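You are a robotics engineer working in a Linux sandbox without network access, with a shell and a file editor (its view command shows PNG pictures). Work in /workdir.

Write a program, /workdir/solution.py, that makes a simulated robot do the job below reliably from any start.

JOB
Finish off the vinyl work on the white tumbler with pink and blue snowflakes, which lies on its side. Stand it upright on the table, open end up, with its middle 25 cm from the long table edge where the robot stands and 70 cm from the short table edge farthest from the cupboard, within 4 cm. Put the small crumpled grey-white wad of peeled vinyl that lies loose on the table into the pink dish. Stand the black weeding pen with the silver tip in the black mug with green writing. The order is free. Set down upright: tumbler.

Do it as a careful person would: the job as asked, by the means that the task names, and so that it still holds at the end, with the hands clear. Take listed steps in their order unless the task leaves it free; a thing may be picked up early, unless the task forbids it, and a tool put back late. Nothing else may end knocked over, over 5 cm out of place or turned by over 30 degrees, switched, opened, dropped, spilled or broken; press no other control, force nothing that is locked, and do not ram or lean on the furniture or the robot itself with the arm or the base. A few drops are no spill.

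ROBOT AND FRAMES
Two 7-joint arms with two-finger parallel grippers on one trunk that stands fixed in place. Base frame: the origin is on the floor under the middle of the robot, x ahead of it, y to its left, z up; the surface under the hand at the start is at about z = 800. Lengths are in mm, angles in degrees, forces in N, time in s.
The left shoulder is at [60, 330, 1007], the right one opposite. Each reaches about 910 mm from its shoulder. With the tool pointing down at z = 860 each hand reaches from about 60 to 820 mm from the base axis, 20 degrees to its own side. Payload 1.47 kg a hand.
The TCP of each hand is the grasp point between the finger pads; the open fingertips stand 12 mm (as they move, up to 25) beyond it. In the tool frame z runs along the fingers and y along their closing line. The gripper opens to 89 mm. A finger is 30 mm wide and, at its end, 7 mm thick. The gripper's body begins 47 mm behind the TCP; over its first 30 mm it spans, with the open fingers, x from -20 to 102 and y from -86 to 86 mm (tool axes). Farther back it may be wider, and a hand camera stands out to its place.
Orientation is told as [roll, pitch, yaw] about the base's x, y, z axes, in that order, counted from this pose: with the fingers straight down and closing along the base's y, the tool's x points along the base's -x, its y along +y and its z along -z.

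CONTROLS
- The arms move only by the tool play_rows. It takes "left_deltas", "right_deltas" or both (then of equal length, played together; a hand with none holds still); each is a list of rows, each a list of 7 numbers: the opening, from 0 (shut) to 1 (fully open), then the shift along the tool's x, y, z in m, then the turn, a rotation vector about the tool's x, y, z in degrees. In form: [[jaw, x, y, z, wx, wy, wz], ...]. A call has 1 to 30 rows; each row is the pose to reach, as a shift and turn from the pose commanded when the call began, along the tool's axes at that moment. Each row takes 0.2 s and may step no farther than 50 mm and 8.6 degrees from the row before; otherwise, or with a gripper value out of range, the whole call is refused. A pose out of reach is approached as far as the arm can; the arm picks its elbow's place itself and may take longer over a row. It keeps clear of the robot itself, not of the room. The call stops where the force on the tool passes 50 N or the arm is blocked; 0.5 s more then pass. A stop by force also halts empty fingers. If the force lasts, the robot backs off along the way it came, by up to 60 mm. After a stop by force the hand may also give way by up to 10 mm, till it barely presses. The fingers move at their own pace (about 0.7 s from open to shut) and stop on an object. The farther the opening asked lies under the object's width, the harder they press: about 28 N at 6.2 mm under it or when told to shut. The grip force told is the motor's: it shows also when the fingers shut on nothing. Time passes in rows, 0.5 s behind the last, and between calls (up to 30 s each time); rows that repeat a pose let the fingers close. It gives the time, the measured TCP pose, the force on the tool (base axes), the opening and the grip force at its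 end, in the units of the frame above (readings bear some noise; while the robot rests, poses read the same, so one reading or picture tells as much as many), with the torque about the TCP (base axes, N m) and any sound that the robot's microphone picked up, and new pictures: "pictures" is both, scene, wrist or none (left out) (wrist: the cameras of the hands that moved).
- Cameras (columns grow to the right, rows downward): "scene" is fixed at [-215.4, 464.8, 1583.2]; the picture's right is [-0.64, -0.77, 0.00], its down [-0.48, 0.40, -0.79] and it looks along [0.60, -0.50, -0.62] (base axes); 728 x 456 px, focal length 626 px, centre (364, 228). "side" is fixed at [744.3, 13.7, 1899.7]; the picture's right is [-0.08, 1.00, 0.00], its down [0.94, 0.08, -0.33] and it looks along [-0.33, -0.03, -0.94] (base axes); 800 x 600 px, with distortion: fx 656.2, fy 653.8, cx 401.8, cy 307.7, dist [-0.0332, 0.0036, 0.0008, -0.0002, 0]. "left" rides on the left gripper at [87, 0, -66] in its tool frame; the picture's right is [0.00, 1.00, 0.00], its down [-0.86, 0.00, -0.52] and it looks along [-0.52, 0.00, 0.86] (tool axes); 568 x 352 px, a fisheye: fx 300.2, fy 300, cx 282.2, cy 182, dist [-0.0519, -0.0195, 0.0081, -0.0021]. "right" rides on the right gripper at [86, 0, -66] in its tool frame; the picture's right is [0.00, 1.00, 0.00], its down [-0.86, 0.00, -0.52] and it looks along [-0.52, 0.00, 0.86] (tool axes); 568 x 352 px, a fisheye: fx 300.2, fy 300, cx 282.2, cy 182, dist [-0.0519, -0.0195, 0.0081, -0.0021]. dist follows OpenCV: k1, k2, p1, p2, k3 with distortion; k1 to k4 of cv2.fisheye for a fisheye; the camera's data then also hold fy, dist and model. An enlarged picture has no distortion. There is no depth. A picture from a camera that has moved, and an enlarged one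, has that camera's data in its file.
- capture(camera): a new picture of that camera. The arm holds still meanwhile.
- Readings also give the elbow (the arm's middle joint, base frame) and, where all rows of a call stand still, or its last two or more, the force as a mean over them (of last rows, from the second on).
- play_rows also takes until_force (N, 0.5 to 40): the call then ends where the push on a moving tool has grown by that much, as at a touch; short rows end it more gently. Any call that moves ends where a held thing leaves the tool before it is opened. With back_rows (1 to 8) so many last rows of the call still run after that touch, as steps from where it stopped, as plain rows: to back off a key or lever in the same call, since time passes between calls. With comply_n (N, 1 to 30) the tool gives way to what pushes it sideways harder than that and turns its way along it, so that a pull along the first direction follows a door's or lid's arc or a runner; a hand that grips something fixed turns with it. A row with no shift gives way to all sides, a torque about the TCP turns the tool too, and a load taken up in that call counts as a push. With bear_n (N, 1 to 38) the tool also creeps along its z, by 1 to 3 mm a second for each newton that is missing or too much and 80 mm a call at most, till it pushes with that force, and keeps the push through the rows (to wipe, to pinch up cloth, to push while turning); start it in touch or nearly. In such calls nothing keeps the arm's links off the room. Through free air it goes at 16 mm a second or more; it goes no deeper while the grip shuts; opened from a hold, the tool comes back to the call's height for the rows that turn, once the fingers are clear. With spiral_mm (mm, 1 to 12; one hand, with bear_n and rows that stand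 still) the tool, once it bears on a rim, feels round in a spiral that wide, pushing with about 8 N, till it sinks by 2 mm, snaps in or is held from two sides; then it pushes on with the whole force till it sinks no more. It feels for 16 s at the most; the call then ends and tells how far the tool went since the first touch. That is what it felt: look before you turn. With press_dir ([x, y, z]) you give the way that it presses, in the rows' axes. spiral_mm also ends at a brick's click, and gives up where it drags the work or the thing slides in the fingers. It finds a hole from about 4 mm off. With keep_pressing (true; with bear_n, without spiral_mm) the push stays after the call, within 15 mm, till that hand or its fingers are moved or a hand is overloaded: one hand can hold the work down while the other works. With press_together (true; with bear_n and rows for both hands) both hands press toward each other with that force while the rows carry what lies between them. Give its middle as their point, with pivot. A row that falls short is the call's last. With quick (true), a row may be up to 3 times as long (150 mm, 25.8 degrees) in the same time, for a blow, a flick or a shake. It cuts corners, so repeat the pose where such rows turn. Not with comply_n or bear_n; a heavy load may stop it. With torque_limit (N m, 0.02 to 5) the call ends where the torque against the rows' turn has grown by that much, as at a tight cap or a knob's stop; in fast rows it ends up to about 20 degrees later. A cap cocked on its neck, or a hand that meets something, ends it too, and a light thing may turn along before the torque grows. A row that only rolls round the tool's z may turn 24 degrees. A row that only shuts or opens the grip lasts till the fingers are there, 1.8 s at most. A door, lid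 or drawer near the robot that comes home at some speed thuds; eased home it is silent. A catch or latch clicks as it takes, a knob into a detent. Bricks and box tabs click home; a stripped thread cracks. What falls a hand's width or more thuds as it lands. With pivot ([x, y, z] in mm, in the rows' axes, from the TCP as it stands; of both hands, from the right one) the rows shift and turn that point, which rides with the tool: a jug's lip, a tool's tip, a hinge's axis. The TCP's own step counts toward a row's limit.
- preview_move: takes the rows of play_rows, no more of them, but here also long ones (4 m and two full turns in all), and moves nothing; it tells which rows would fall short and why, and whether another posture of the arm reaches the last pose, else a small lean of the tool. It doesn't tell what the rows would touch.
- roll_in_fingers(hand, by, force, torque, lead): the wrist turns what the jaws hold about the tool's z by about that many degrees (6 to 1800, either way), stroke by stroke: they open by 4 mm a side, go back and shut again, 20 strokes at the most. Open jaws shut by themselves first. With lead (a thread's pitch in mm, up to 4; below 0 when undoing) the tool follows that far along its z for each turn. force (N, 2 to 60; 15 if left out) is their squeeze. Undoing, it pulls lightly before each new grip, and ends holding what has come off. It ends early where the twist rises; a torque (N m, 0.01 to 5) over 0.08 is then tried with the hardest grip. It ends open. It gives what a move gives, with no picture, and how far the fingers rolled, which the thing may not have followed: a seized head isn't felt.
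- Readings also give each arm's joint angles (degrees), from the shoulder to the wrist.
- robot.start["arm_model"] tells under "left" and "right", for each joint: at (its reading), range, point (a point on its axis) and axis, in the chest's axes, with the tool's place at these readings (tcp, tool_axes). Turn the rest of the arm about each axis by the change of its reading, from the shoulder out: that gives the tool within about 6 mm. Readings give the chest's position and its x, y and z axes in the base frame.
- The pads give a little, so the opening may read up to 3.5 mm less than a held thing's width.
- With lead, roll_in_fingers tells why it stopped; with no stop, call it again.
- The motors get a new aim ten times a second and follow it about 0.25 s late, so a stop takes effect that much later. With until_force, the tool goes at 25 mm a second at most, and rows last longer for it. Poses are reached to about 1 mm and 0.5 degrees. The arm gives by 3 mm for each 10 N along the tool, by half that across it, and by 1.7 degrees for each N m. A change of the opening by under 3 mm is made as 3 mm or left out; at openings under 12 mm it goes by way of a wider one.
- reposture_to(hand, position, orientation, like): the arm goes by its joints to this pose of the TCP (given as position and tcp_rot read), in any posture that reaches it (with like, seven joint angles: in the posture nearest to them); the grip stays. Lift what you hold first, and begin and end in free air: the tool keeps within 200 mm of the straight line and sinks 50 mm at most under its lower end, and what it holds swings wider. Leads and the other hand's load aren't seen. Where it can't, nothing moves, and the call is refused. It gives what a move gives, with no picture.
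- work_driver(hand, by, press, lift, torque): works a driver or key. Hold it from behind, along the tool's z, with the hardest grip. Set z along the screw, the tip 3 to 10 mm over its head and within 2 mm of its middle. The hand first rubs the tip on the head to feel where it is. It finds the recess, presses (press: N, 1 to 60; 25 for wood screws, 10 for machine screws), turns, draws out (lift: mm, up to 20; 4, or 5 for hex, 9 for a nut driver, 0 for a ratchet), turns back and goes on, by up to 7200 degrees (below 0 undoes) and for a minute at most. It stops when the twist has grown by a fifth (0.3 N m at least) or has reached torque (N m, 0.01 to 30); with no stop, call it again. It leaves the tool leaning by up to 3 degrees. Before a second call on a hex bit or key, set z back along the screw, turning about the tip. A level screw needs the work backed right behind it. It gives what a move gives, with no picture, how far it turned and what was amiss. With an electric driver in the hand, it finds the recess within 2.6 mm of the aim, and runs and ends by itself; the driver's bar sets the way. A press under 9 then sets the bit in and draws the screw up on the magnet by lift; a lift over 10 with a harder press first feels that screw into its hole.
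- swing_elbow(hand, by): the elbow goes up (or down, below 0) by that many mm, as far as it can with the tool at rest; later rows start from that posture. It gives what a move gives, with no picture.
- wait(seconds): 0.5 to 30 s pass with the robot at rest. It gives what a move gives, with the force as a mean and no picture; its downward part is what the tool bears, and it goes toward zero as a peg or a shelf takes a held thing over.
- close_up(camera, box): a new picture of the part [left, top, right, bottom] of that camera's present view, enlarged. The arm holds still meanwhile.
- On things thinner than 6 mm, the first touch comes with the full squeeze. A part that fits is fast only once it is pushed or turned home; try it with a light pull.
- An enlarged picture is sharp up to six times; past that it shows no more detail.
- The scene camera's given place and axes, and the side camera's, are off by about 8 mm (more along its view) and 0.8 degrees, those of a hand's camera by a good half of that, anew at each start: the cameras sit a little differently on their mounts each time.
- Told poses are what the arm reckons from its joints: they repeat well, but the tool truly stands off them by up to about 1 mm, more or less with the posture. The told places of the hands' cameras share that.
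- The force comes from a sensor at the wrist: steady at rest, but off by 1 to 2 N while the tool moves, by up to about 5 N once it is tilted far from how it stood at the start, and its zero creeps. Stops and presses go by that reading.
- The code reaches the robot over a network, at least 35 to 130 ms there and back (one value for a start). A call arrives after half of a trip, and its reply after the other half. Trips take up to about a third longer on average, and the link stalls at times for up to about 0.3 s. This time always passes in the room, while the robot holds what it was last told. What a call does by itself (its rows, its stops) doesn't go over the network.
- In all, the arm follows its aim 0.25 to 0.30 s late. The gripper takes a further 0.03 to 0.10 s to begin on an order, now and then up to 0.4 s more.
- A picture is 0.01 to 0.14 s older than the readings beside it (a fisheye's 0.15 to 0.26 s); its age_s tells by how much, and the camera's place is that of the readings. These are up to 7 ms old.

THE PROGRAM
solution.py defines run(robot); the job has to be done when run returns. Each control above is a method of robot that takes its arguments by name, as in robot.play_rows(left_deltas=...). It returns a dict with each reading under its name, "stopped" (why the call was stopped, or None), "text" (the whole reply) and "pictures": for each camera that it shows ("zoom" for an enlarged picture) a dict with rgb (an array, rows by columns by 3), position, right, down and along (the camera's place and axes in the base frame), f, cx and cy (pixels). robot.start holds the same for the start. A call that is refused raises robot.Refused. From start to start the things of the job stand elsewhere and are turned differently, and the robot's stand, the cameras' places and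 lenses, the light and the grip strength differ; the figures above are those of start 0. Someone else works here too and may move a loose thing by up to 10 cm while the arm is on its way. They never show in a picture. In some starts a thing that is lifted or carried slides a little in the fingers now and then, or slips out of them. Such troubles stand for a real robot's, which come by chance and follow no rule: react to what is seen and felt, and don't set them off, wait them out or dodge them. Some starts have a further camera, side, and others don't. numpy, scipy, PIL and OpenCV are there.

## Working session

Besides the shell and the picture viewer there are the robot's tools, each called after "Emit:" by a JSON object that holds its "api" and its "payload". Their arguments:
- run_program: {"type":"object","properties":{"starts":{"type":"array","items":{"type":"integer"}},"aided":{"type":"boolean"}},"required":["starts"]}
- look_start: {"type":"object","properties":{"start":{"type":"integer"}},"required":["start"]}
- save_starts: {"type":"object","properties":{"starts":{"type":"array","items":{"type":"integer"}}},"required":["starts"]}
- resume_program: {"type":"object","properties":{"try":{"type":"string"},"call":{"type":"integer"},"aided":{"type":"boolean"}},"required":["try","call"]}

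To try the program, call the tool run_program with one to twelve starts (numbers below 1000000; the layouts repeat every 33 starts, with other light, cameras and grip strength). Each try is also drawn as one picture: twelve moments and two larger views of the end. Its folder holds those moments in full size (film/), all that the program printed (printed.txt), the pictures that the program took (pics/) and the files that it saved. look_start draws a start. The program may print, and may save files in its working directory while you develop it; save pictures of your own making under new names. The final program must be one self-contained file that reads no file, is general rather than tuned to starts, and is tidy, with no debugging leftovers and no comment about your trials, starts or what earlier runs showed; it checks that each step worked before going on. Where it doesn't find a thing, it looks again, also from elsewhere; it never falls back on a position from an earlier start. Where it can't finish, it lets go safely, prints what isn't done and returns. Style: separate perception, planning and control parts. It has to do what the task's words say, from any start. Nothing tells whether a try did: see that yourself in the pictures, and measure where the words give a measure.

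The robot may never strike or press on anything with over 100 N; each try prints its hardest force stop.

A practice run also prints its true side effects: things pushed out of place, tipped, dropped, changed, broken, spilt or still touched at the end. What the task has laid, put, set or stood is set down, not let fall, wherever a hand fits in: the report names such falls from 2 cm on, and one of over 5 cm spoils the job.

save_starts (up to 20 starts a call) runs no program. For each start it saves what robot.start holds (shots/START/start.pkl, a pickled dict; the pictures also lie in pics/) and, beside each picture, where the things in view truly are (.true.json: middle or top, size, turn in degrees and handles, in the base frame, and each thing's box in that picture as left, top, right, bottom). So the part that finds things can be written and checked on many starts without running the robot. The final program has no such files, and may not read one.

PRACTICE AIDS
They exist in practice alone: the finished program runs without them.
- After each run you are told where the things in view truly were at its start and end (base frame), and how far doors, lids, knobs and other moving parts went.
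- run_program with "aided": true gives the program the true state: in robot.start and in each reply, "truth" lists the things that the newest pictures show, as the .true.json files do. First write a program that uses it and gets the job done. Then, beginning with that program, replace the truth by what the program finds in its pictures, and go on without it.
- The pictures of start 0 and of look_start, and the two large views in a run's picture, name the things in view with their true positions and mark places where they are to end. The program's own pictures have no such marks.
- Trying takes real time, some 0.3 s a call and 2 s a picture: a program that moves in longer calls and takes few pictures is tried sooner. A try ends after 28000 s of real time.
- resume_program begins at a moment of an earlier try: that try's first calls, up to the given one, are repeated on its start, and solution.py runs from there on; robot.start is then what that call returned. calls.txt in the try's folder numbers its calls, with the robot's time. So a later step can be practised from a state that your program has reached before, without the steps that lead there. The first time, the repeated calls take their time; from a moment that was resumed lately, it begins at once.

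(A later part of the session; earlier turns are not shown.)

```bash
cd /workdir && cat src/24_clutter.py src/25_checks.py src/30_arm.py src/31_room.py
```

```text
class Clutter:
    """How high the other things on the table may reach.

    A place in the air is free once the views see plain table through it.
    """

    LEVELS = (0.0, 15.0, 30.0, 45.0, 60.0, 80.0, 105.0, 135.0, 165.0, 195.0, 225.0)
    TALLEST = 250.0

    def __init__(self, views, scene):
        self.grid, self.table_z = Grid(SURVEY_LOW, SURVEY_HIGH, 6.0), scene.table_z
        fine = Grid(SURVEY_LOW, SURVEY_HIGH, 2.0)
        plain = [self.plain_table(view, fine, scene) for view in views]
        self.heights = np.full(self.grid.shape, self.TALLEST)
        open_above = np.ones(self.grid.shape, bool)
        for level in self.LEVELS[::-1]:
            points = self.grid.points(scene.table_z + level)
            free, blocked = np.zeros(self.grid.shape), np.zeros(self.grid.shape)
            for view, verdicts in zip(views, plain):
                cells = np.moveaxis(fine.cell(view.behind(points, scene.table_z)), -1, 0)
                verdict = ndimage.map_coordinates(verdicts, cells, order=0)
                free += verdict > 0
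                blocked += verdict < 0
            seen_through = (free >= 2) | ((free == 1) & (blocked <= 2))
            open_above &= ~ndimage.binary_opening((free == 0) & (blocked >= 2), np.ones((5, 5)))
            self.heights[seen_through & open_above] = level
        points = self.grid.points(scene.table_z)
        self.heights[scene.inside_table(points) < 12.0] = 0.0
        for thing in scene.things():
            beneath = np.min([thing.distance(points + rise * UP) for rise in (5.0, 30.0)], axis=0)
            self.heights[ndimage.binary_fill_holes(beneath < 22.0)] = 0.0
        self.heights = ndimage.grey_opening(self.heights, size=(3, 3))
        rises = np.arange(0.0, 400.0, self.grid.step)
        self.gaps = ndimage.distance_transform_edt(
            rises >= self.heights[..., None], sampling=self.grid.step)

    @staticmethod
    def plain_table(view, grid, scene):
        """A map with 1 where the view shows plain table, -1 where else it shows, 0 elsewhere."""
        colour, seen = view.map(grid, scene.table_z)
        points = grid.points(scene.table_z)
        seen &= (scene.inside_table(points) > 6.0) & (view.pixel_size(points) < 3.0)
        smooth = blur(colour, 1.0)
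        plain = ((roughness(smooth, grid.step) < 0.016) & (saturation(smooth) < 0.12)
                 & (lightness(smooth) > 0.5))
        plain = cv2.morphologyEx(np.uint8(plain & seen), cv2.MORPH_OPEN, disc(5))
        _, labels, stats, _ = cv2.connectedComponentsWithStats(plain, connectivity=4)
        plain = (plain > 0) & (stats[labels, cv2.CC_STAT_AREA] * grid.step ** 2 > 12000.0)
        foreign = cv2.erode(np.uint8(bare_table(view, grid, scene.table_z, scene, None)), disc(8))
        return np.where(plain, 1, -foreign.astype(np.int8)) * seen

    def distance(self, points):
        cells = np.c_[self.grid.cell(points), (points[:, 2] - self.table_z) / self.grid.step]
        return ndimage.map_coordinates(self.gaps, cells.T, order=1, mode="nearest")
def facing_wall(tumbler, view):
    """Points of the tumbler's wall that the view sees squarely."""
    toward = view.position - tumbler.foot
    toward = unit(toward - (toward @ tumbler.axis) * tumbler.axis)
    ring = heading(np.arange(-45.0, 46.0, 5.0))[:, :2] @ [toward, np.cross(tumbler.axis, toward)]
    along = tumbler.at(np.arange(20.0, tumbler.length - 10.0, 3.0))
    points = (along[:, None] + tumbler.radius * ring).reshape(-1, 3)
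    return points[view.sample(points)[1]]


def shows_print(view, tumbler):
    points = facing_wall(tumbler, view)
    return len(points) > 100 and redness(view.sample(points)[0]).std() > 0.07


def print_likeness(first, points, second, places):
    """How alike the print is at `points` in one view and at each set of `places` in another."""
    def read(view, where):
        size = float(np.median(view.pixel_size(np.reshape(where, (-1, 3))[::17])))
        values, seen = view.sample(where, blur(redness(view.colour), max(0.6, 1.6 / size)))
        return np.clip(values, -0.3, 0.3), seen
    wanted, _ = read(first, points)
    values, seen = read(second, places)
    share = seen / (seen.sum(axis=-1, keepdims=True) + 1e-6)
    wanted, values = (v - (v * share).sum(axis=-1, keepdims=True) for v in (wanted, values))
    spreads = [(v ** 2 * share).sum(axis=-1) + 1e-4 for v in (wanted, values)]
    likeness = (wanted * values * share).sum(axis=-1) / np.sqrt(spreads[0] * spreads[1])
    return likeness * ramp(seen.mean(axis=-1), 0.2, 0.4)


def tumbler_is_unmoved(before, now, tumbler):
    points = facing_wall(tumbler, now)
    points = points[before.sample(points)[1]]
    if len(points) < 100:
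        return False
    shifts = Grid.around(np.zeros(2), 6.0, 1.5).points(0.0).reshape(-1, 1, 3)
    return print_likeness(before, points, now, points + shifts).max() > 0.5


def after_slides(points, slides):
    """Points in a tool's frame after each slide: a turn about y and shifts along x and z."""
    turns = Rotation.from_euler("y", slides[:, :1], degrees=True).as_matrix()
    shifts = np.c_[slides[:, 1], np.zeros(len(slides)), slides[:, 2]]
    return points @ turns.transpose(0, 2, 1) + shifts[:, None]


def slide_by_print(gripped, now, held):
    """A small slide of the held tumbler since the view `gripped`, or None."""
    points = facing_wall(held.in_base(gripped.tool), gripped)[::2]
    best = np.zeros(3)
    for step in (3.0, 0.75):
        slides = best + step * np.array(list(itertools.product(range(-4, 5), repeat=3)))
        places = now.tool.to_base(after_slides(gripped.tool.to_tool(points), slides))
        likeness = print_likeness(gripped, points, now, places)
        best = slides[np.argmax(likeness - 0.004 * np.linalg.norm(slides, axis=1))]
    slide_by_print.info = (likeness.max(), best)
    return best if likeness.max() > 0.83 else None


def slide_by_mouth(view, held):
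    """A slide that has brought the held tumbler's steel rim into view, or None."""
    slides = np.array(list(itertools.product(
        np.arange(-15.0, 30.0, 1.0), np.arange(-54.0, 10.0, 1.5), np.arange(-9.0, 22.0, 1.5))))
    too_near = blur(lightness(view.colour), 1.5) < 0.07
    view.clear[cv2.dilate(np.uint8(too_near), disc(7)) > 0] = 0
    sharpness = 0.0
    for depth, radius in ((0.0, TUMBLER_RADIUS - 3.0), (2.0, TUMBLER_RADIUS)):
        ring, wider = (view.tool.to_base(after_slides(
            hoops(held.at(held.length - depth), held.axis, each), slides))
            for each in (radius, radius + 1.0))
        sharpness += edge_strength(view, ring, wider - ring)
    slide_by_mouth.info = (sharpness.max(), slides[np.argmax(sharpness)])
    return slides[np.argmax(sharpness)] if sharpness.max() > 2.0 else None


def tumbler_in_hand(gripped, now, held):
    """The held tumbler in the tool's frame after any slide since the view `gripped`."""
    slide = slide_by_print(gripped, now, held)
    if slide is None:
        slide = slide_by_mouth(now, held)
    if slide is None:
        return held
    turn, along, out = slide
    return held.in_base(Pose(np.array([along, 0.0, out]), turn_about([0, 1, 0], turn)))


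def pen_end_error(view, pen):
    """How far beyond its expected place the pen's rear end shows; None where no pen shows."""
    along = np.arange(pen.length - 60.0, pen.length + 30.0, 0.5)
    line = pen.at(along)
    aside = unit(np.cross(pen.axis, view.position - pen.at(pen.length)))
    light = np.array([np.log(lightness(view.sample(line + offset * aside)[0]))
                      for offset in (-1.5, 0.0, 1.5)]).mean(axis=0)
    steps = np.convolve(light, np.r_[np.ones(16), -np.ones(16)] / 16, "valid")
    crests = np.flatnonzero((steps > 0.55) & (steps == ndimage.maximum_filter1d(steps, 13)))
    return along[crests[-1] + 16] - pen.length if len(crests) else None


def pen_is_in_mug(view, mug):
    """Whether a view from above shows the black pen against the mug's light inside."""
    grid = Grid.around(mug.centre, MUG_RADIUS, 0.5)
    z = mug.centre[2] + MUG_HEIGHT
    colour, seen = view.map(grid, z)
    seen &= np.linalg.norm((grid.points(z) - mug.centre)[..., :2], axis=-1) < MUG_RADIUS - 6.0
    light = np.log(lightness(colour))
    patches = kernel_mean(light, seen, ring_kernel(grid, 0.0, 4.0), 0.9)
    pen_is_in_mug.info = (np.exp(np.nanmin(patches)), np.exp(np.nanmedian(patches)))
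    return bool(np.nanmin(patches) < np.nanmedian(patches) - 1.0)
# ---------------------------------------------------------------------------
# Planning: the arm and the room
# ---------------------------------------------------------------------------

class Arm:
    """Kinematic model of one arm."""

    def __init__(self, start, side):
        model = start["arm_model"][side]
        chest = np.array(start["chest axes"], float)
        origin = np.array(start["chest position"], float)
        self.known = np.array(model["at"], float)
        self.limits = np.array(model["range"], float)
        self.points = origin + np.array(model["point"]) @ chest
        self.axes = np.array([unit(axis) for axis in np.array(model["axis"]) @ chest])
        self.tool = Pose(origin + np.array(model["tcp"]) @ chest,
                         (np.array(model["tool_axes"]) @ chest).T)
        self.shoulder = self.points[0]

    def forward(self, joints):
        """The tool's pose and each joint's point and axis."""
        turn, shift = np.eye(3), np.zeros(3)
        points, axes = np.empty((7, 3)), np.empty((7, 3))
        for k in range(7):
            points[k], axes[k] = turn @ self.points[k] + shift, turn @ self.axes[k]
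            turn = turn @ turn_about(self.axes[k], joints[k] - self.known[k])
            shift = points[k] - turn @ self.points[k]
        return Pose(turn @ self.tool.p + shift, turn @ self.tool.axes), points, axes

    def solve(self, pose, joints, rounds=8, fixed=None):
        """Joint angles for the pose, by the least change from `joints`."""
        joints = np.array(joints, float)
        for _ in range(rounds):
            now, points, axes = self.forward(joints)
            miss = np.r_[(pose.p - now.p) / 300.0, np.radians(turn_between(now.axes, pose.axes))]
            size = np.linalg.norm(miss)
            if size < 2e-3:
                return joints
            jacobian = np.vstack([np.cross(axes, now.p - points).T / 300.0, axes.T])
            if fixed is not None:
                jacobian[:, fixed] = 0.0
            miss *= min(1.0, 0.5 / size)
            joints += np.degrees(jacobian.T @ np.linalg.solve(
                jacobian @ jacobian.T + 1e-3 * np.eye(6), miss))
        return None

    def room(self, joints):
        """Degrees left to a joint limit, a folded or stretched elbow or a straight wrist."""
        return float(min((joints - self.limits[:, 0]).min(), (self.limits[:, 1] - joints).min(),
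                         174.0 - joints[3], joints[3] - 26.0, joints[5] - 12.0))

    def may_reach(self, pose):
        """A quick test that rules out what is far beyond the arm."""
        return np.linalg.norm(pose.backed(245.0).p - self.shoulder) < 725.0

    def posture(self, pose):
        """The elbow-up posture for a pose, or None where it is out of reach."""
        if not self.may_reach(pose):
            return None
        joints = np.array([0.0, -10.0, 0.0, 100.0, 0.0, 80.0, 0.0])
        joints[0] = bearing(pose.backed(245.0).p - self.shoulder) * np.sign(self.axes[0, 2])
        now, _, axes = self.forward(joints)
        joints[6] = turn_between(now.axes, pose.axes) @ axes[6]
        joints = self.solve(pose, joints, rounds=30, fixed=2)
        if joints is None:
            return None
        joints[[0, 4, 6]] = wrap(joints[[0, 4, 6]])
        return joints if self.room(joints) > 4.0 else None

    def follow(self, joints, poses):
        """Postures along a dense path, or None where the arm can't follow it."""
        postures = []
        for pose in poses:
            joints = self.solve(pose, joints)
            if joints is None or self.room(joints) < 4.0:
                return None
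            postures.append(joints)
        return postures

    def spheres(self, joints):
        """Rows of x, y, z and radius that cover the arm, from the wrist to the shoulder."""
        _, points, _ = self.forward(joints)
        along = np.linspace(0.0, 1.0, 5)[:, None]
        forearm = points[4] + along * (points[3] - points[4])
        upper_arm = points[3] + along[1:4] * (self.shoulder - points[3])
        return np.c_[np.vstack([forearm, upper_arm]), [90.0] * 5 + [70.0] * 3]


def fingertip_reach(opening):
    """How far the fingertips stand beyond the TCP at an opening."""
    return float(np.interp(opening, [0, 13, 25, 40, 55, 71, 80, 89],
                           [24.4, 25.3, 25.1, 24.1, 22.0, 18.5, 15.7, 12.0]))


def hand_spheres(opening):
    """Rows of x, y, z and radius that cover the hand, in the tool's frame."""
    tip, pad = fingertip_reach(opening), opening / 2
    knuckle = np.array([0.0, np.interp(opening, [0, 40, 71, 89], [44, 62, 73, 78]),
                        np.interp(opening, [0, 40, 71, 89], [-44, -50, -60, -69])])
    root = np.array([0.0, pad + 8.0, tip - 42.0])
    half = [[x, pad + 3.5, tip - 3.5, 3.5] for x in (-11.5, 0.0, 11.5)]
    half += [[x, pad + 6.5, tip - back, 6.5] for x in (-8.5, 8.5) for back in (13, 24, 35)]
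    half += [[*(root + share * (knuckle - root)), 11.0] for share in (0.1, 0.55, 1.0)]
    half += [[0, 32, -67, 23], [0, 24, -100, 31], [0, 14, -135, 40]]
    middle = [[0, 0, -69, 23], [-42, 0, -101, 24], [91, 0, -82, 22], [58, 0, -108, 14],
              [0, 0, -180, 52], [0, 0, -235, 60]]
    half = np.array(half)
    return np.vstack([half, half * [1, -1, 1, 1], middle])


def placed(spheres, poses):
    """The spheres of a tool frame at each of the poses, in the base frame."""
    return np.vstack([np.c_[pose.to_base(spheres[:, :3]), spheres[:, 3]] for pose in poses])


class Room:
    """What one hand has to keep clear of."""

    WANTED = 25.0

    def __init__(self, scene, arms, idle_spheres, without=None):
        self.scene = scene
        self.things = scene.things(without)
        self.shoulders = [arm.shoulder for arm in arms.values()]
        self.idle = idle_spheres

    def gap(self, spheres):
        """Least gap to the known things, the table and the robot itself."""
        centres, radii = spheres[:, :3], spheres[:, 3]
        gaps = [thing.distance(centres) for thing in self.things]
        gaps.append(np.where(radii > 10.0, centres[:, 2] - self.scene.table_z, 1e3))
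        gaps += [wall_distance(centres, shoulder, (0.0, -300.0), (0.0, 30.0)) - 95.0
                 for shoulder in self.shoulders]
        apart = np.linalg.norm(centres[:, None] - self.idle[:, :3], axis=-1) - self.idle[:, 3]
        gaps.append(apart.min(axis=1) - 20.0)
        return float((np.min(gaps, axis=0) - radii).min())

    def cost(self, spheres, least=3.0):
        """Grows as the spheres come near anything; infinite where they touch."""
        gap = self.gap(spheres)
        if gap < least:
            return np.inf
        cost = 2.0 * max(0.0, self.WANTED - gap)
        if self.scene.clutter is not None:
            gap = (self.scene.clutter.distance(spheres[:, :3]) - spheres[:, 3]).min()
            cost += float(np.clip(self.WANTED - gap, 0.0, 100.0))
        return cost
```

```bash
cd /workdir && cat src/32_plan.py src/40_control.py
```

```text
# ---------------------------------------------------------------------------
# Planning: grasps, set-downs and the ways between them
# ---------------------------------------------------------------------------

@dataclass
class Grasp:
    """A way to take a thing; `held` is the thing in the tool's frame.

    An interim grasp serves only to shift the thing to where it can be taken properly.
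    """
    cost: float
    pose: Pose
    held: Rod
    opening: float
    width: float
    standoff: float
    interim: bool = False

    @property
    def hover(self):
        return self.pose.backed(self.standoff)


@dataclass
class Put:
    """A way to set a held thing down: straight down by `descent`, over by `nestle`, then away."""
    cost: float
    pose: Pose
    opening: float
    descent: float
    retreat: list
    nestle: np.ndarray = None

    @property
    def hover(self):
        return self.pose.shifted(self.descent * UP)


def pinch_pose(point, axes, width, floor, gap):
    """The pose whose lowest fingertip edge ends `gap` over the floor, at `point`."""
    slope = axes[2, 0]
    corner = np.array([-np.clip(slope * 30.0, -8.0, 8.0), 0.0, fingertip_reach(width)])
    drop = abs(slope) * (15.0 - abs(corner[0]))
    return Pose(at_height(point, floor + gap + drop) - axes @ corner, axes)


def righted_axes(held, axis, facing):
    """Tool axes that give a held rod this axis, with the fingers toward `facing`."""
    def frame(first, toward):
        second = unit(toward - (toward @ first) * first)
        return np.column_stack([first, second, np.cross(first, second)])
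    return frame(axis, heading(facing)) @ frame(held.axis, UP).T


def wad_grasps(scene):
    centre = scene.wad.centre
    ball = Rod(centre - UP * WAD_HEIGHT / 2, UP, WAD_HEIGHT, WAD_HEIGHT / 2)
    ways = ((0, 0.0), (10, 0.0), (-10, 0.0), (20, 0.0), (0, 9.0), (0, -9.0))
    for yaw, (tilt, aside), opening in itertools.product(range(-180, 180, 15), ways, (38, 28)):
        point = centre + aside * heading(yaw)
        pose = pinch_pose(point, tool_axes(yaw, tilt), 16.0, scene.table_z, 1.5)
        cost = 1.5 * abs(tilt) + 3.0 * abs(aside) + 0.03 * abs(yaw) + 1.5 * (38 - opening)
        if scene.wad_rolls_at is not None:
            cost += 100.0 * np.cos(np.radians(yaw - scene.wad_rolls_at)) ** 2
        yield Grasp(cost, pose, ball.in_tool(pose), opening, 16.0, 65.0)


def wad_puts(scene, grasp):
    dish, held = scene.dish, grasp.held
    spots = [dish.centre] + [dish.centre + 13.0 * heading(a) for a in range(0, 360, 30)]
    spot = max(spots, key=lambda spot: min(
        [level_distance(spot, scrap.centre) for scrap in dish.scraps] + [40.0]))
    taken_tilt = np.degrees(np.arcsin(grasp.pose.axes[2, 0]))
    for yaw, tilt in itertools.product(range(-180, 180, 15), (0, 10, -10, 20, 30)):
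        axes = tool_axes(yaw, tilt)
        pose = pinch_pose(spot, axes, grasp.width, scene.table_z + DISH_FLOOR, 3.0)
        pose = pose.shifted((spot - pose.to_base(held.centre)) * [1, 1, 0])
        cost = 0.7 * abs(tilt - taken_tilt) + 0.4 * abs(tilt)
        yield Put(cost, pose, grasp.width + 11.0, 38.0, [pose.shifted(80.0 * UP)])


def pen_grasps(scene):
    """Near the rear end and with the camera toward it, so that it is on top in the end."""
    pen = scene.pen
    proper = [(6.0 - lean + (36 - opening) + 0.5 * abs(reach - 102.0), reach, 0, lean, opening, False)
              for lean, opening, reach in itertools.product((6, 0), (36, 26), (102.0, 110.0, 94.0))]
    interim = [(250.0 + abs(lean), reach, flip, lean, 26, True) for lean, flip, reach
               in itertools.product((0, 20, -20, 35, -35), (0, 180), (75.0, 42.0, 108.0))]
    for cost, reach, flip, lean, opening, is_interim in proper + interim:
        axes = tool_axes(bearing(pen.axis) + flip, -lean)
        pose = pinch_pose(pen.at(reach), axes, 2 * PEN_RADIUS, scene.table_z, 1.2)
        if scene.inside_table(pen.at(reach)) > 6.0:
            yield Grasp(cost, pose, pen.in_tool(pose), opening, 2 * PEN_RADIUS, 65.0, is_interim)


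def pen_lay_downs(scene, grasp):
    """Flat on the table again, in the open before the robot."""
    others = scene.things(without="pen") + [scene.clutter] * (scene.clutter is not None)
    puts = []
    for x, y, turn in itertools.product(range(300, 501, 40), range(-240, 241, 40), (0, 60, -60)):
        axes = turn_about(UP, turn) @ grasp.pose.axes
        pose = Pose(at_height((x, y), scene.table_z + PEN_RADIUS) - axes @ grasp.held.centre, axes)
        points = grasp.held.in_base(pose).spheres()[:, :3]
        gap = min([scene.inside_table(points).min() + 40.0]
                  + [thing.distance(points).min() for thing in others])
        cost = 2.0 * max(0.0, 90.0 - gap) + 0.1 * pose.distance_to(grasp.pose) + 0.2 * abs(y)
        puts.append(Put(cost, pose, grasp.opening, 30.0, [pose.backed(grasp.standoff)]))
    return sorted(puts, key=lambda put: put.cost)[:12]


def pen_puts(scene, grasp):
    """Tip down and leaning; once on the floor it is brought over against the mug's rim."""
    floor = scene.mug.centre + MUG_FLOOR * UP
    for facing, lean in itertools.product(range(-180, 180, 15), (10, 18, 26)):
        axis = UP * np.cos(np.radians(lean)) + heading(facing) * np.sin(np.radians(lean))
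        axes = righted_axes(grasp.held, axis, facing)
        rim_offset = (MUG_HEIGHT - MUG_FLOOR) * np.tan(np.radians(lean))
        tip = floor + heading(facing) * (31.0 - rim_offset)
        pose = Pose(tip - axes @ grasp.held.foot, axes)
        back = pose.backed(45.0)
        yield Put(2.0 * (lean - 10), pose, 32.0, MUG_HEIGHT + 22.0,
                  [back, back.shifted(90.0 * UP)], nestle=4.0 * heading(facing) + 0.7 * UP)


def tumbler_grasps(scene):
    """Across the middle and with the camera toward the mouth."""
    tumbler = scene.tumbler
    if tumbler.stands:
        ways = [(0.0, 115.0, tool_axes(yaw, 80.0)) for yaw in range(-180, 180, 15)]
    else:
        ways = [(0.7 * (5 - lean), reach, tool_axes(bearing(tumbler.axis), -lean))
                for lean, reach in itertools.product((5, 0, -10), (110.0, 125.0, 95.0))]
    for cost, reach, axes in ways:
        pose = Pose(tumbler.at(reach), axes).backed(5.0)
        yield Grasp(cost + 0.8 * abs(reach - 110.0), pose, tumbler.in_tool(pose), FULL_OPENING,
                    2 * TUMBLER_RADIUS, 85.0)


def tumbler_puts(scene, grasp):
    goal = scene.tumbler_goal()
    others = scene.things(without="tumbler")

    def crowding(spot):
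        gaps = [thing.distance(spot + 20.0 * UP) - TUMBLER_RADIUS for thing in others]
        return 3.0 * max(0.0, 15.0 - min(gaps, default=1e3)) + level_distance(spot, goal)
    spots = [goal + r * heading(a) for r in (0.0, 12.0, 24.0) for a in range(0, 360, 30)]
    spot = min(spots, key=crowding)
    for facing in range(-180, 180, 15):
        axes = righted_axes(grasp.held, UP, facing)
        pose = Pose(spot - axes @ grasp.held.foot, axes)
        back = pose.backed(85.0)
        yield Put(0.0, pose, FULL_OPENING, 30.0, [back, back.shifted(110.0 * UP)])


GRASPS = {"wad": wad_grasps, "pen": pen_grasps, "tumbler": tumbler_grasps}
PUTS = {"wad": wad_puts, "pen": pen_puts, "tumbler": tumbler_puts}
TURN_COSTS = {"wad": 0.04, "pen": 0.08, "tumbler": 0.15}


def aimed(axes, target, distance):
    """The pose with these axes whose camera looks at the target from a distance."""
    along = axes @ turn_about([0, 1, 0], -CAMERA_TILT) @ UP
    return Pose(target - distance * along - axes @ CAMERA_PLACE, axes)


def densely(start, poses, length=40.0, angle=7.5):
    path = [start]
    for pose in poses:
        path += path[-1].steps_to(pose, length, angle)
    return path[1:]


class Planner:
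    """Chooses among the candidates, given where both arms now stand."""

    TRAVEL_HEIGHT = 295.0  # of the hand's lowest part over the table

    def __init__(self, start, scene):
        self.arms = {side: Arm(start, side) for side in SIDES}
        self.scene = scene
        self.failed = []  # (side, pose) of grasps and set-downs that came to nothing
        self.rest = {side: self.arms[side].posture(self.rest_pose(side)) for side in SIDES}

    def rest_pose(self, side):
        outward = 1.0 if side == "left" else -1.0
        return Pose(np.array([340.0, 600.0 * outward, NOMINAL_TABLE_Z + 340.0]),
                    tool_axes(35.0 * outward, 15.0))

    def room(self, side, without=None, idle_joints=None):
        """The room for one hand; the other arm rests unless its joints are given."""
        arm = self.arms[other_side(side)]
        joints = self.rest[other_side(side)] if idle_joints is None else idle_joints
        hand = placed(hand_spheres(FULL_OPENING), [arm.forward(joints)[0]])
        idle = np.vstack([arm.spheres(joints), hand[hand[:, 3] > 10.0]])
        return Room(self.scene, self.arms, idle, without)

    def path_cost(self, side, room, joints, path, spheres, least=3.0):
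        """Cost of a dense path and the posture at its end."""
        cost = room.cost(placed(spheres, path), least)
        arm = self.arms[side]
        postures = arm.follow(joints, path) if np.isfinite(cost) else None
        if postures is None:
            return np.inf, None
        links = np.vstack([arm.spheres(posture)[:3] for posture in postures[::2]])
        tight = max(0.0, 25.0 - min(arm.room(posture) for posture in postures))
        return cost + 0.5 * room.cost(links, -25.0) + 1.5 * tight, postures[-1]

    def carry_path(self, start, held, put, height):
        """From `start` to over the set-down, with the held thing's underside at a height."""
        def raised(pose):
            lacking = self.scene.table_z + height - held.in_base(pose).lowest
            return pose.shifted(max(0.0, lacking) * UP)
        lifted = raised(start)
        across = [raised(pose) for pose in lifted.steps_to(put.hover, 30.0, 6.0)]
        return densely(start, [lifted] + across + [put.hover])

    def put(self, name, side, grasp, start, joints, tries=10):
        """The best (cost, put, carry path) for a thing that is held at `start`."""
        room = self.room(side, without=name)
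        loaded = np.vstack([hand_spheres(grasp.width), grasp.held.spheres()])
        ranked = []
        for put in (pen_lay_downs if grasp.interim else PUTS[name])(self.scene, grasp):
            away = densely(put.pose, put.retreat, 25.0)
            cost = (put.cost + TURN_COSTS[name] * start.angle_to(put.pose) + self.misgiving(side, put.pose)
                    + room.cost(placed(hand_spheres(put.opening), [put.pose] + away), 1.0))
            if np.isfinite(cost) and self.arms[side].may_reach(put.pose):
                ranked.append((cost, put, away))
        ranked.sort(key=lambda entry: entry[0])
        best = (np.inf, None, None)
        for cost, put, away in ranked:
            if cost >= best[0] or (tries <= 0 and best[1]):
                break
            tries -= 1
            for height in (30.0, 45.0, 70.0, 115.0):
                path = self.carry_path(start, grasp.held, put, height)
                aloft = [pose for pose in path if grasp.held.in_base(pose).lowest
                         > self.scene.table_z + 15.0] or path[-1:]
                if room.gap(placed(loaded, aloft)) < (12.0 if height < 100.0 else 3.0):
                    continue
                whole = path + densely(put.hover, [put.pose]) + away
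                extra, _ = self.path_cost(side, room, joints, whole, hand_spheres(grasp.width), 1.0)
                if cost + extra < best[0]:
                    best = (cost + extra, put, path)
                break
        return best

    def pick(self, name, tries=5):
        """The best (side, grasp) after which the thing can also be set down."""
        ranked = []
        for side in SIDES:
            room = self.room(side, without=name)
            for grasp in GRASPS[name](self.scene):
                if not self.arms[side].may_reach(grasp.hover):
                    continue
                way = densely(grasp.hover, [grasp.pose], 20.0)
                cost = (grasp.cost + self.misgiving(side, grasp.pose)
                        + room.cost(placed(hand_spheres(grasp.opening), way)))
                if np.isfinite(cost):
                    ranked.append((cost, side, grasp, room, way))
        ranked.sort(key=lambda entry: entry[0])
        best, left = (np.inf, None, None), dict.fromkeys(SIDES, tries)
        for cost, side, grasp, room, way in ranked:
            if cost >= best[0] or left[side] <= (0 if best[1] else -3 * tries):
                continue
            posture = self.arms[side].posture(grasp.hover)
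            if posture is None:
                continue
            extra, posture = self.path_cost(side, room, posture, way, hand_spheres(grasp.opening))
            if posture is None:
                continue
            left[side] -= 1
            cost += extra + self.put(name, side, grasp, grasp.pose, posture, tries=4)[0]
            if cost < best[0]:
                best = (cost, side, grasp)
        return best[1:]

    def misgiving(self, side, pose):
        """Cost of working close in front of the other shoulder, or as has failed before."""
        shoulder = self.arms[other_side(side)].shoulder
        failures = sum(hand == side and pose.distance_to(other) < 25.0 and pose.angle_to(other) < 40.0
                       for hand, other in self.failed)
        return 0.25 * max(0.0, 380.0 - level_distance(pose.p, shoulder)) + 60.0 * failures

    def high_pose(self, side, pose):
        """A pose with the same axes, within easy reach and over all on the table."""
        shoulder = self.arms[side].shoulder
        wrist = pose.backed(245.0).p
        offset = (wrist - shoulder) * [1, 1, 0]
        distance = np.linalg.norm(offset)
        shift = unit(offset) * (np.clip(distance, 280.0, 430.0) - distance)
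        spheres = placed(hand_spheres(FULL_OPENING), [pose])
        lowest = (spheres[:, 2] - spheres[:, 3]).min()
        return pose.shifted(shift + max(0.0, self.scene.table_z + self.TRAVEL_HEIGHT - lowest) * UP)

    def escapes(self, side, start, joints, opening, idle_joints):
        """Short paths that take the empty hand out of a tight place, best first."""
        room, spheres = self.room(side, idle_joints=idle_joints), hand_spheres(opening)
        least = min(10.0, room.gap(placed(spheres, [start])) - 3.0)
        upright = tool_axes(bearing(start.axes[:, 0] + start.axes[:, 2]), 25.0)
        outward = unit((start.p - self.arms[side].shoulder) * [1, 1, 0])
        ends = [Pose(start.p + rise * UP + reach * outward, axes)
                for axes in (upright, start.axes) for rise in (110.0, 50.0)
                for reach in (0.0, 80.0, -80.0)]
        for end in ends:
            path = densely(start, [end])
            if room.gap(placed(spheres, path)) >= least and self.arms[side].follow(joints, path):
                yield path

    def route(self, side, start, joints, goal, opening, idle_joints, may_glide):
        """Legs that take the empty hand to `goal`: dense paths or (pose, posture) jumps."""
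        arm = self.arms[side]
        room = self.room(side, idle_joints=idle_joints)
        spheres = hand_spheres(opening)
        least = min(15.0, room.gap(placed(spheres, [start, goal])) - 3.0)
        wanted = arm.posture(goal)
        if wanted is None:
            return None

        def ending(posture, path):
            if not np.isfinite(room.cost(placed(spheres, path), least)):
                return None
            postures = arm.follow(posture, path)
            return postures and postures[-1]

        def ways(low):
            high = self.high_pose(side, low)
            return [[low.shifted(rise * UP), high] for rise in (120.0, 60.0, 0.0)]

        ends = room.cost(placed(spheres, [start, goal]), least)
        over = [start.shifted(90.0 * UP), goal.shifted(90.0 * UP)]
        glides = ([], over, [self.high_pose(side, start), self.high_pose(side, goal)])
        for via in glides if may_glide else ():
            path = densely(start, via + [goal])
            if room.cost(placed(spheres, path), least) <= ends + 10.0:
                posture = ending(joints, path)
                if posture is not None and np.abs(posture - wanted).max() < 25.0:
                    return [path]
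        entry = self.high_pose(side, goal)
        posture = arm.posture(entry)
        if posture is None:
            return None
        ups = (densely(start, way) for way in ways(start))
        downs = (densely(entry, [way[0], goal]) for way in ways(goal))
        up = next((path for path in ups if ending(joints, path) is not None), None)
        down = next((path for path in downs if ending(posture, path) is not None), None)
        return up and down and [up, (entry, posture), down]

    def viewpoints(self, target, distance, looks):
        """Reachable (cost, side, pose) that aim a hand's camera at `target`.

        `looks(outward)` gives the (cost, yaw, tilt) to try for an arm that reaches that way.
        """
        for side, arm in self.arms.items():
            room = self.room(side)
            for cost, yaw, tilt in looks(bearing(target - arm.shoulder)):
                pose = aimed(tool_axes(yaw, tilt), target, distance)
                cost += room.cost(placed(hand_spheres(FULL_OPENING), [pose]), 20.0)
                posture = arm.posture(pose) if np.isfinite(cost) else None
                if posture is not None:
                    cost += (room.cost(arm.spheres(posture)[:3], 0.0) + self.misgiving(side, pose)
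                             + max(0.0, 25.0 - arm.room(posture)))
                    if np.isfinite(cost):
                        yield cost, side, pose


# ---------------------------------------------------------------------------
# Control
# ---------------------------------------------------------------------------

class Setback(Exception):
    """A step did not work out."""


class Hands:
    """Turns poses into robot calls and keeps the newest readings."""

    ROWS_PER_CALL = 30
    JAW_STEP = 3.5

    def __init__(self, robot):
        self.robot = robot
        self.readings = dict(robot.start)
        self.opening = {side: self.width(side) for side in SIDES}

    def note(self, reply):
        self.readings.update(reply)
        return reply

    def pose(self, side):
        return read_pose(self.readings, side)

    def joints(self, side):
        return np.array(self.readings[f"{side}_joint angles"], float)

    def width(self, side):
        return float(self.readings[f"{side}_grip_width"])

    def squeeze(self, side):
        return float(self.readings[f"{side}_finger_force"])

    def upward_force(self, side):
        return float(self.readings[f"{side}_ft_force"][2])

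    def is_at(self, side, pose):
        return self.pose(side).distance_to(pose) < 5.0 and self.pose(side).angle_to(pose) < 3.0

    def rows(self, side, path):
        start = self.pose(side)
        jaw = float(np.clip(self.opening[side] / FULL_OPENING, 0.0, 1.0))
        rows = [[jaw, *(start.to_tool(pose.p) / 1000.0),
                 *(turn_between(start.axes, pose.axes) @ start.axes)] for pose in path]
        return {f"{side}_deltas": np.array(rows).tolist()}

    def play(self, side, path, **options):
        """Follows a dense path; gives the reason if the robot stopped on the way."""
        while path:
            start = self.pose(side)
            path = start.steps_to(path[0], 45.0, 8.0) + path[1:]
            rows = list(itertools.takewhile(lambda pose: start.angle_to(pose) < 150.0,
                                            path[:self.ROWS_PER_CALL]))
            reply = self.note(self.robot.play_rows(**self.rows(side, rows), **options))
            if reply["stopped"]:
                return reply["stopped"]
            if self.pose(side).distance_to(rows[-1]) > 20.0:
                return "the arm fell short"
            path = path[len(rows):]
        return None

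    def move(self, side, pose, step=30.0, **options):
        return self.play(side, self.pose(side).steps_to(pose, step, max(step / 5.0, 1.0)), **options)

    def can_play(self, side, path):
        """Asks the robot whether it would follow the path to its end."""
        stride = int(np.ceil(len(path) / self.ROWS_PER_CALL))
        try:
            reply = self.robot.preview_move(**self.rows(side, path[::-stride][::-1]))
        except self.robot.Refused:
            return True
        return "would fall short" not in reply["text"]

    def jump(self, side, pose, posture):
        angles = Rotation.from_matrix(pose.axes @ TOOL_DOWN).as_euler("xyz", degrees=True)
        try:
            reply = self.robot.reposture_to(hand=side, position=pose.p.tolist(),
                                            orientation=angles.tolist(), like=posture.tolist())
        except self.robot.Refused as refusal:
            return str(refusal)
        return self.note(reply)["stopped"]

    def lower_to_touch(self, side, pose, force, margin, beyond, step):
        """Comes down on `pose`, slowly within the margin; gives how far over it the touch was."""
        stopped = (self.move(side, pose.shifted(margin * UP), 8.0, until_force=force + 3.0)
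                   or self.move(side, pose.shifted(-beyond * UP), step, until_force=force))
        felt = stopped is not None and "force" in stopped
        return self.pose(side).p[2] - pose.p[2] if felt else None

    def grip(self, side, opening, rows=3):
        self.opening[side] = min(opening, FULL_OPENING)
        return self.play(side, [self.pose(side)] * rows)

    def feel_for(self, side, width):
        """Closes step by step till the fingers meet something of about this width."""
        opening, stopped = min(self.opening[side], width + 3 * self.JAW_STEP), None
        while opening > max(width - 9.0, 6.0) and self.squeeze(side) < 5.0 and not stopped:
            opening -= self.JAW_STEP
            stopped = self.grip(side, opening, rows=1)
        return stopped

    def clamp(self, side):
        """Lets what the fingers have met settle between them, then grips it fully."""
        return self.grip(side, self.width(side) + self.JAW_STEP) or self.grip(side, 0.0)

    def ease_open(self, side, opening):
        for _ in range(2):
            self.grip(side, self.width(side) + self.JAW_STEP)
        self.grip(side, max(opening, self.opening[side]))

    def picture(self, side):
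        return self.note(self.robot.capture(camera=side))["pictures"][side]

    def enlarged(self, side, box):
        return self.note(self.robot.close_up(camera=side, box=box))["pictures"]["zoom"]


class Pilot:
    """Takes the empty hands from place to place."""

    def __init__(self, hands, planner):
        self.hands, self.planner = hands, planner

    def state(self, side):
        return dict(side=side, start=self.hands.pose(side), joints=self.hands.joints(side),
                    opening=self.hands.opening[side],
                    idle_joints=self.hands.joints(other_side(side)))

    def follow(self, side, leg):
        if isinstance(leg, tuple):
            return self.hands.jump(side, *leg) is None
        return self.hands.can_play(side, leg) and self.hands.play(side, leg) is None

    def travel(self, side, goal):
        for attempt in range(3):
            if self.hands.is_at(side, goal):
                break
            if attempt == 2:
                escapes = itertools.islice(self.planner.escapes(**self.state(side)), 4)
                any(self.follow(side, path) for path in escapes)
            legs = self.planner.route(goal=goal, may_glide=attempt != 1, **self.state(side))
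            all(self.follow(side, leg) for leg in legs or [])
        return self.hands.is_at(side, goal)

    def rest(self, side):
        return self.travel(side, self.planner.rest_pose(side))

    def send(self, side, goal):
        """Takes one hand to a goal, with the other out of its way."""
        return self.rest(other_side(side)) and self.travel(side, goal)
```

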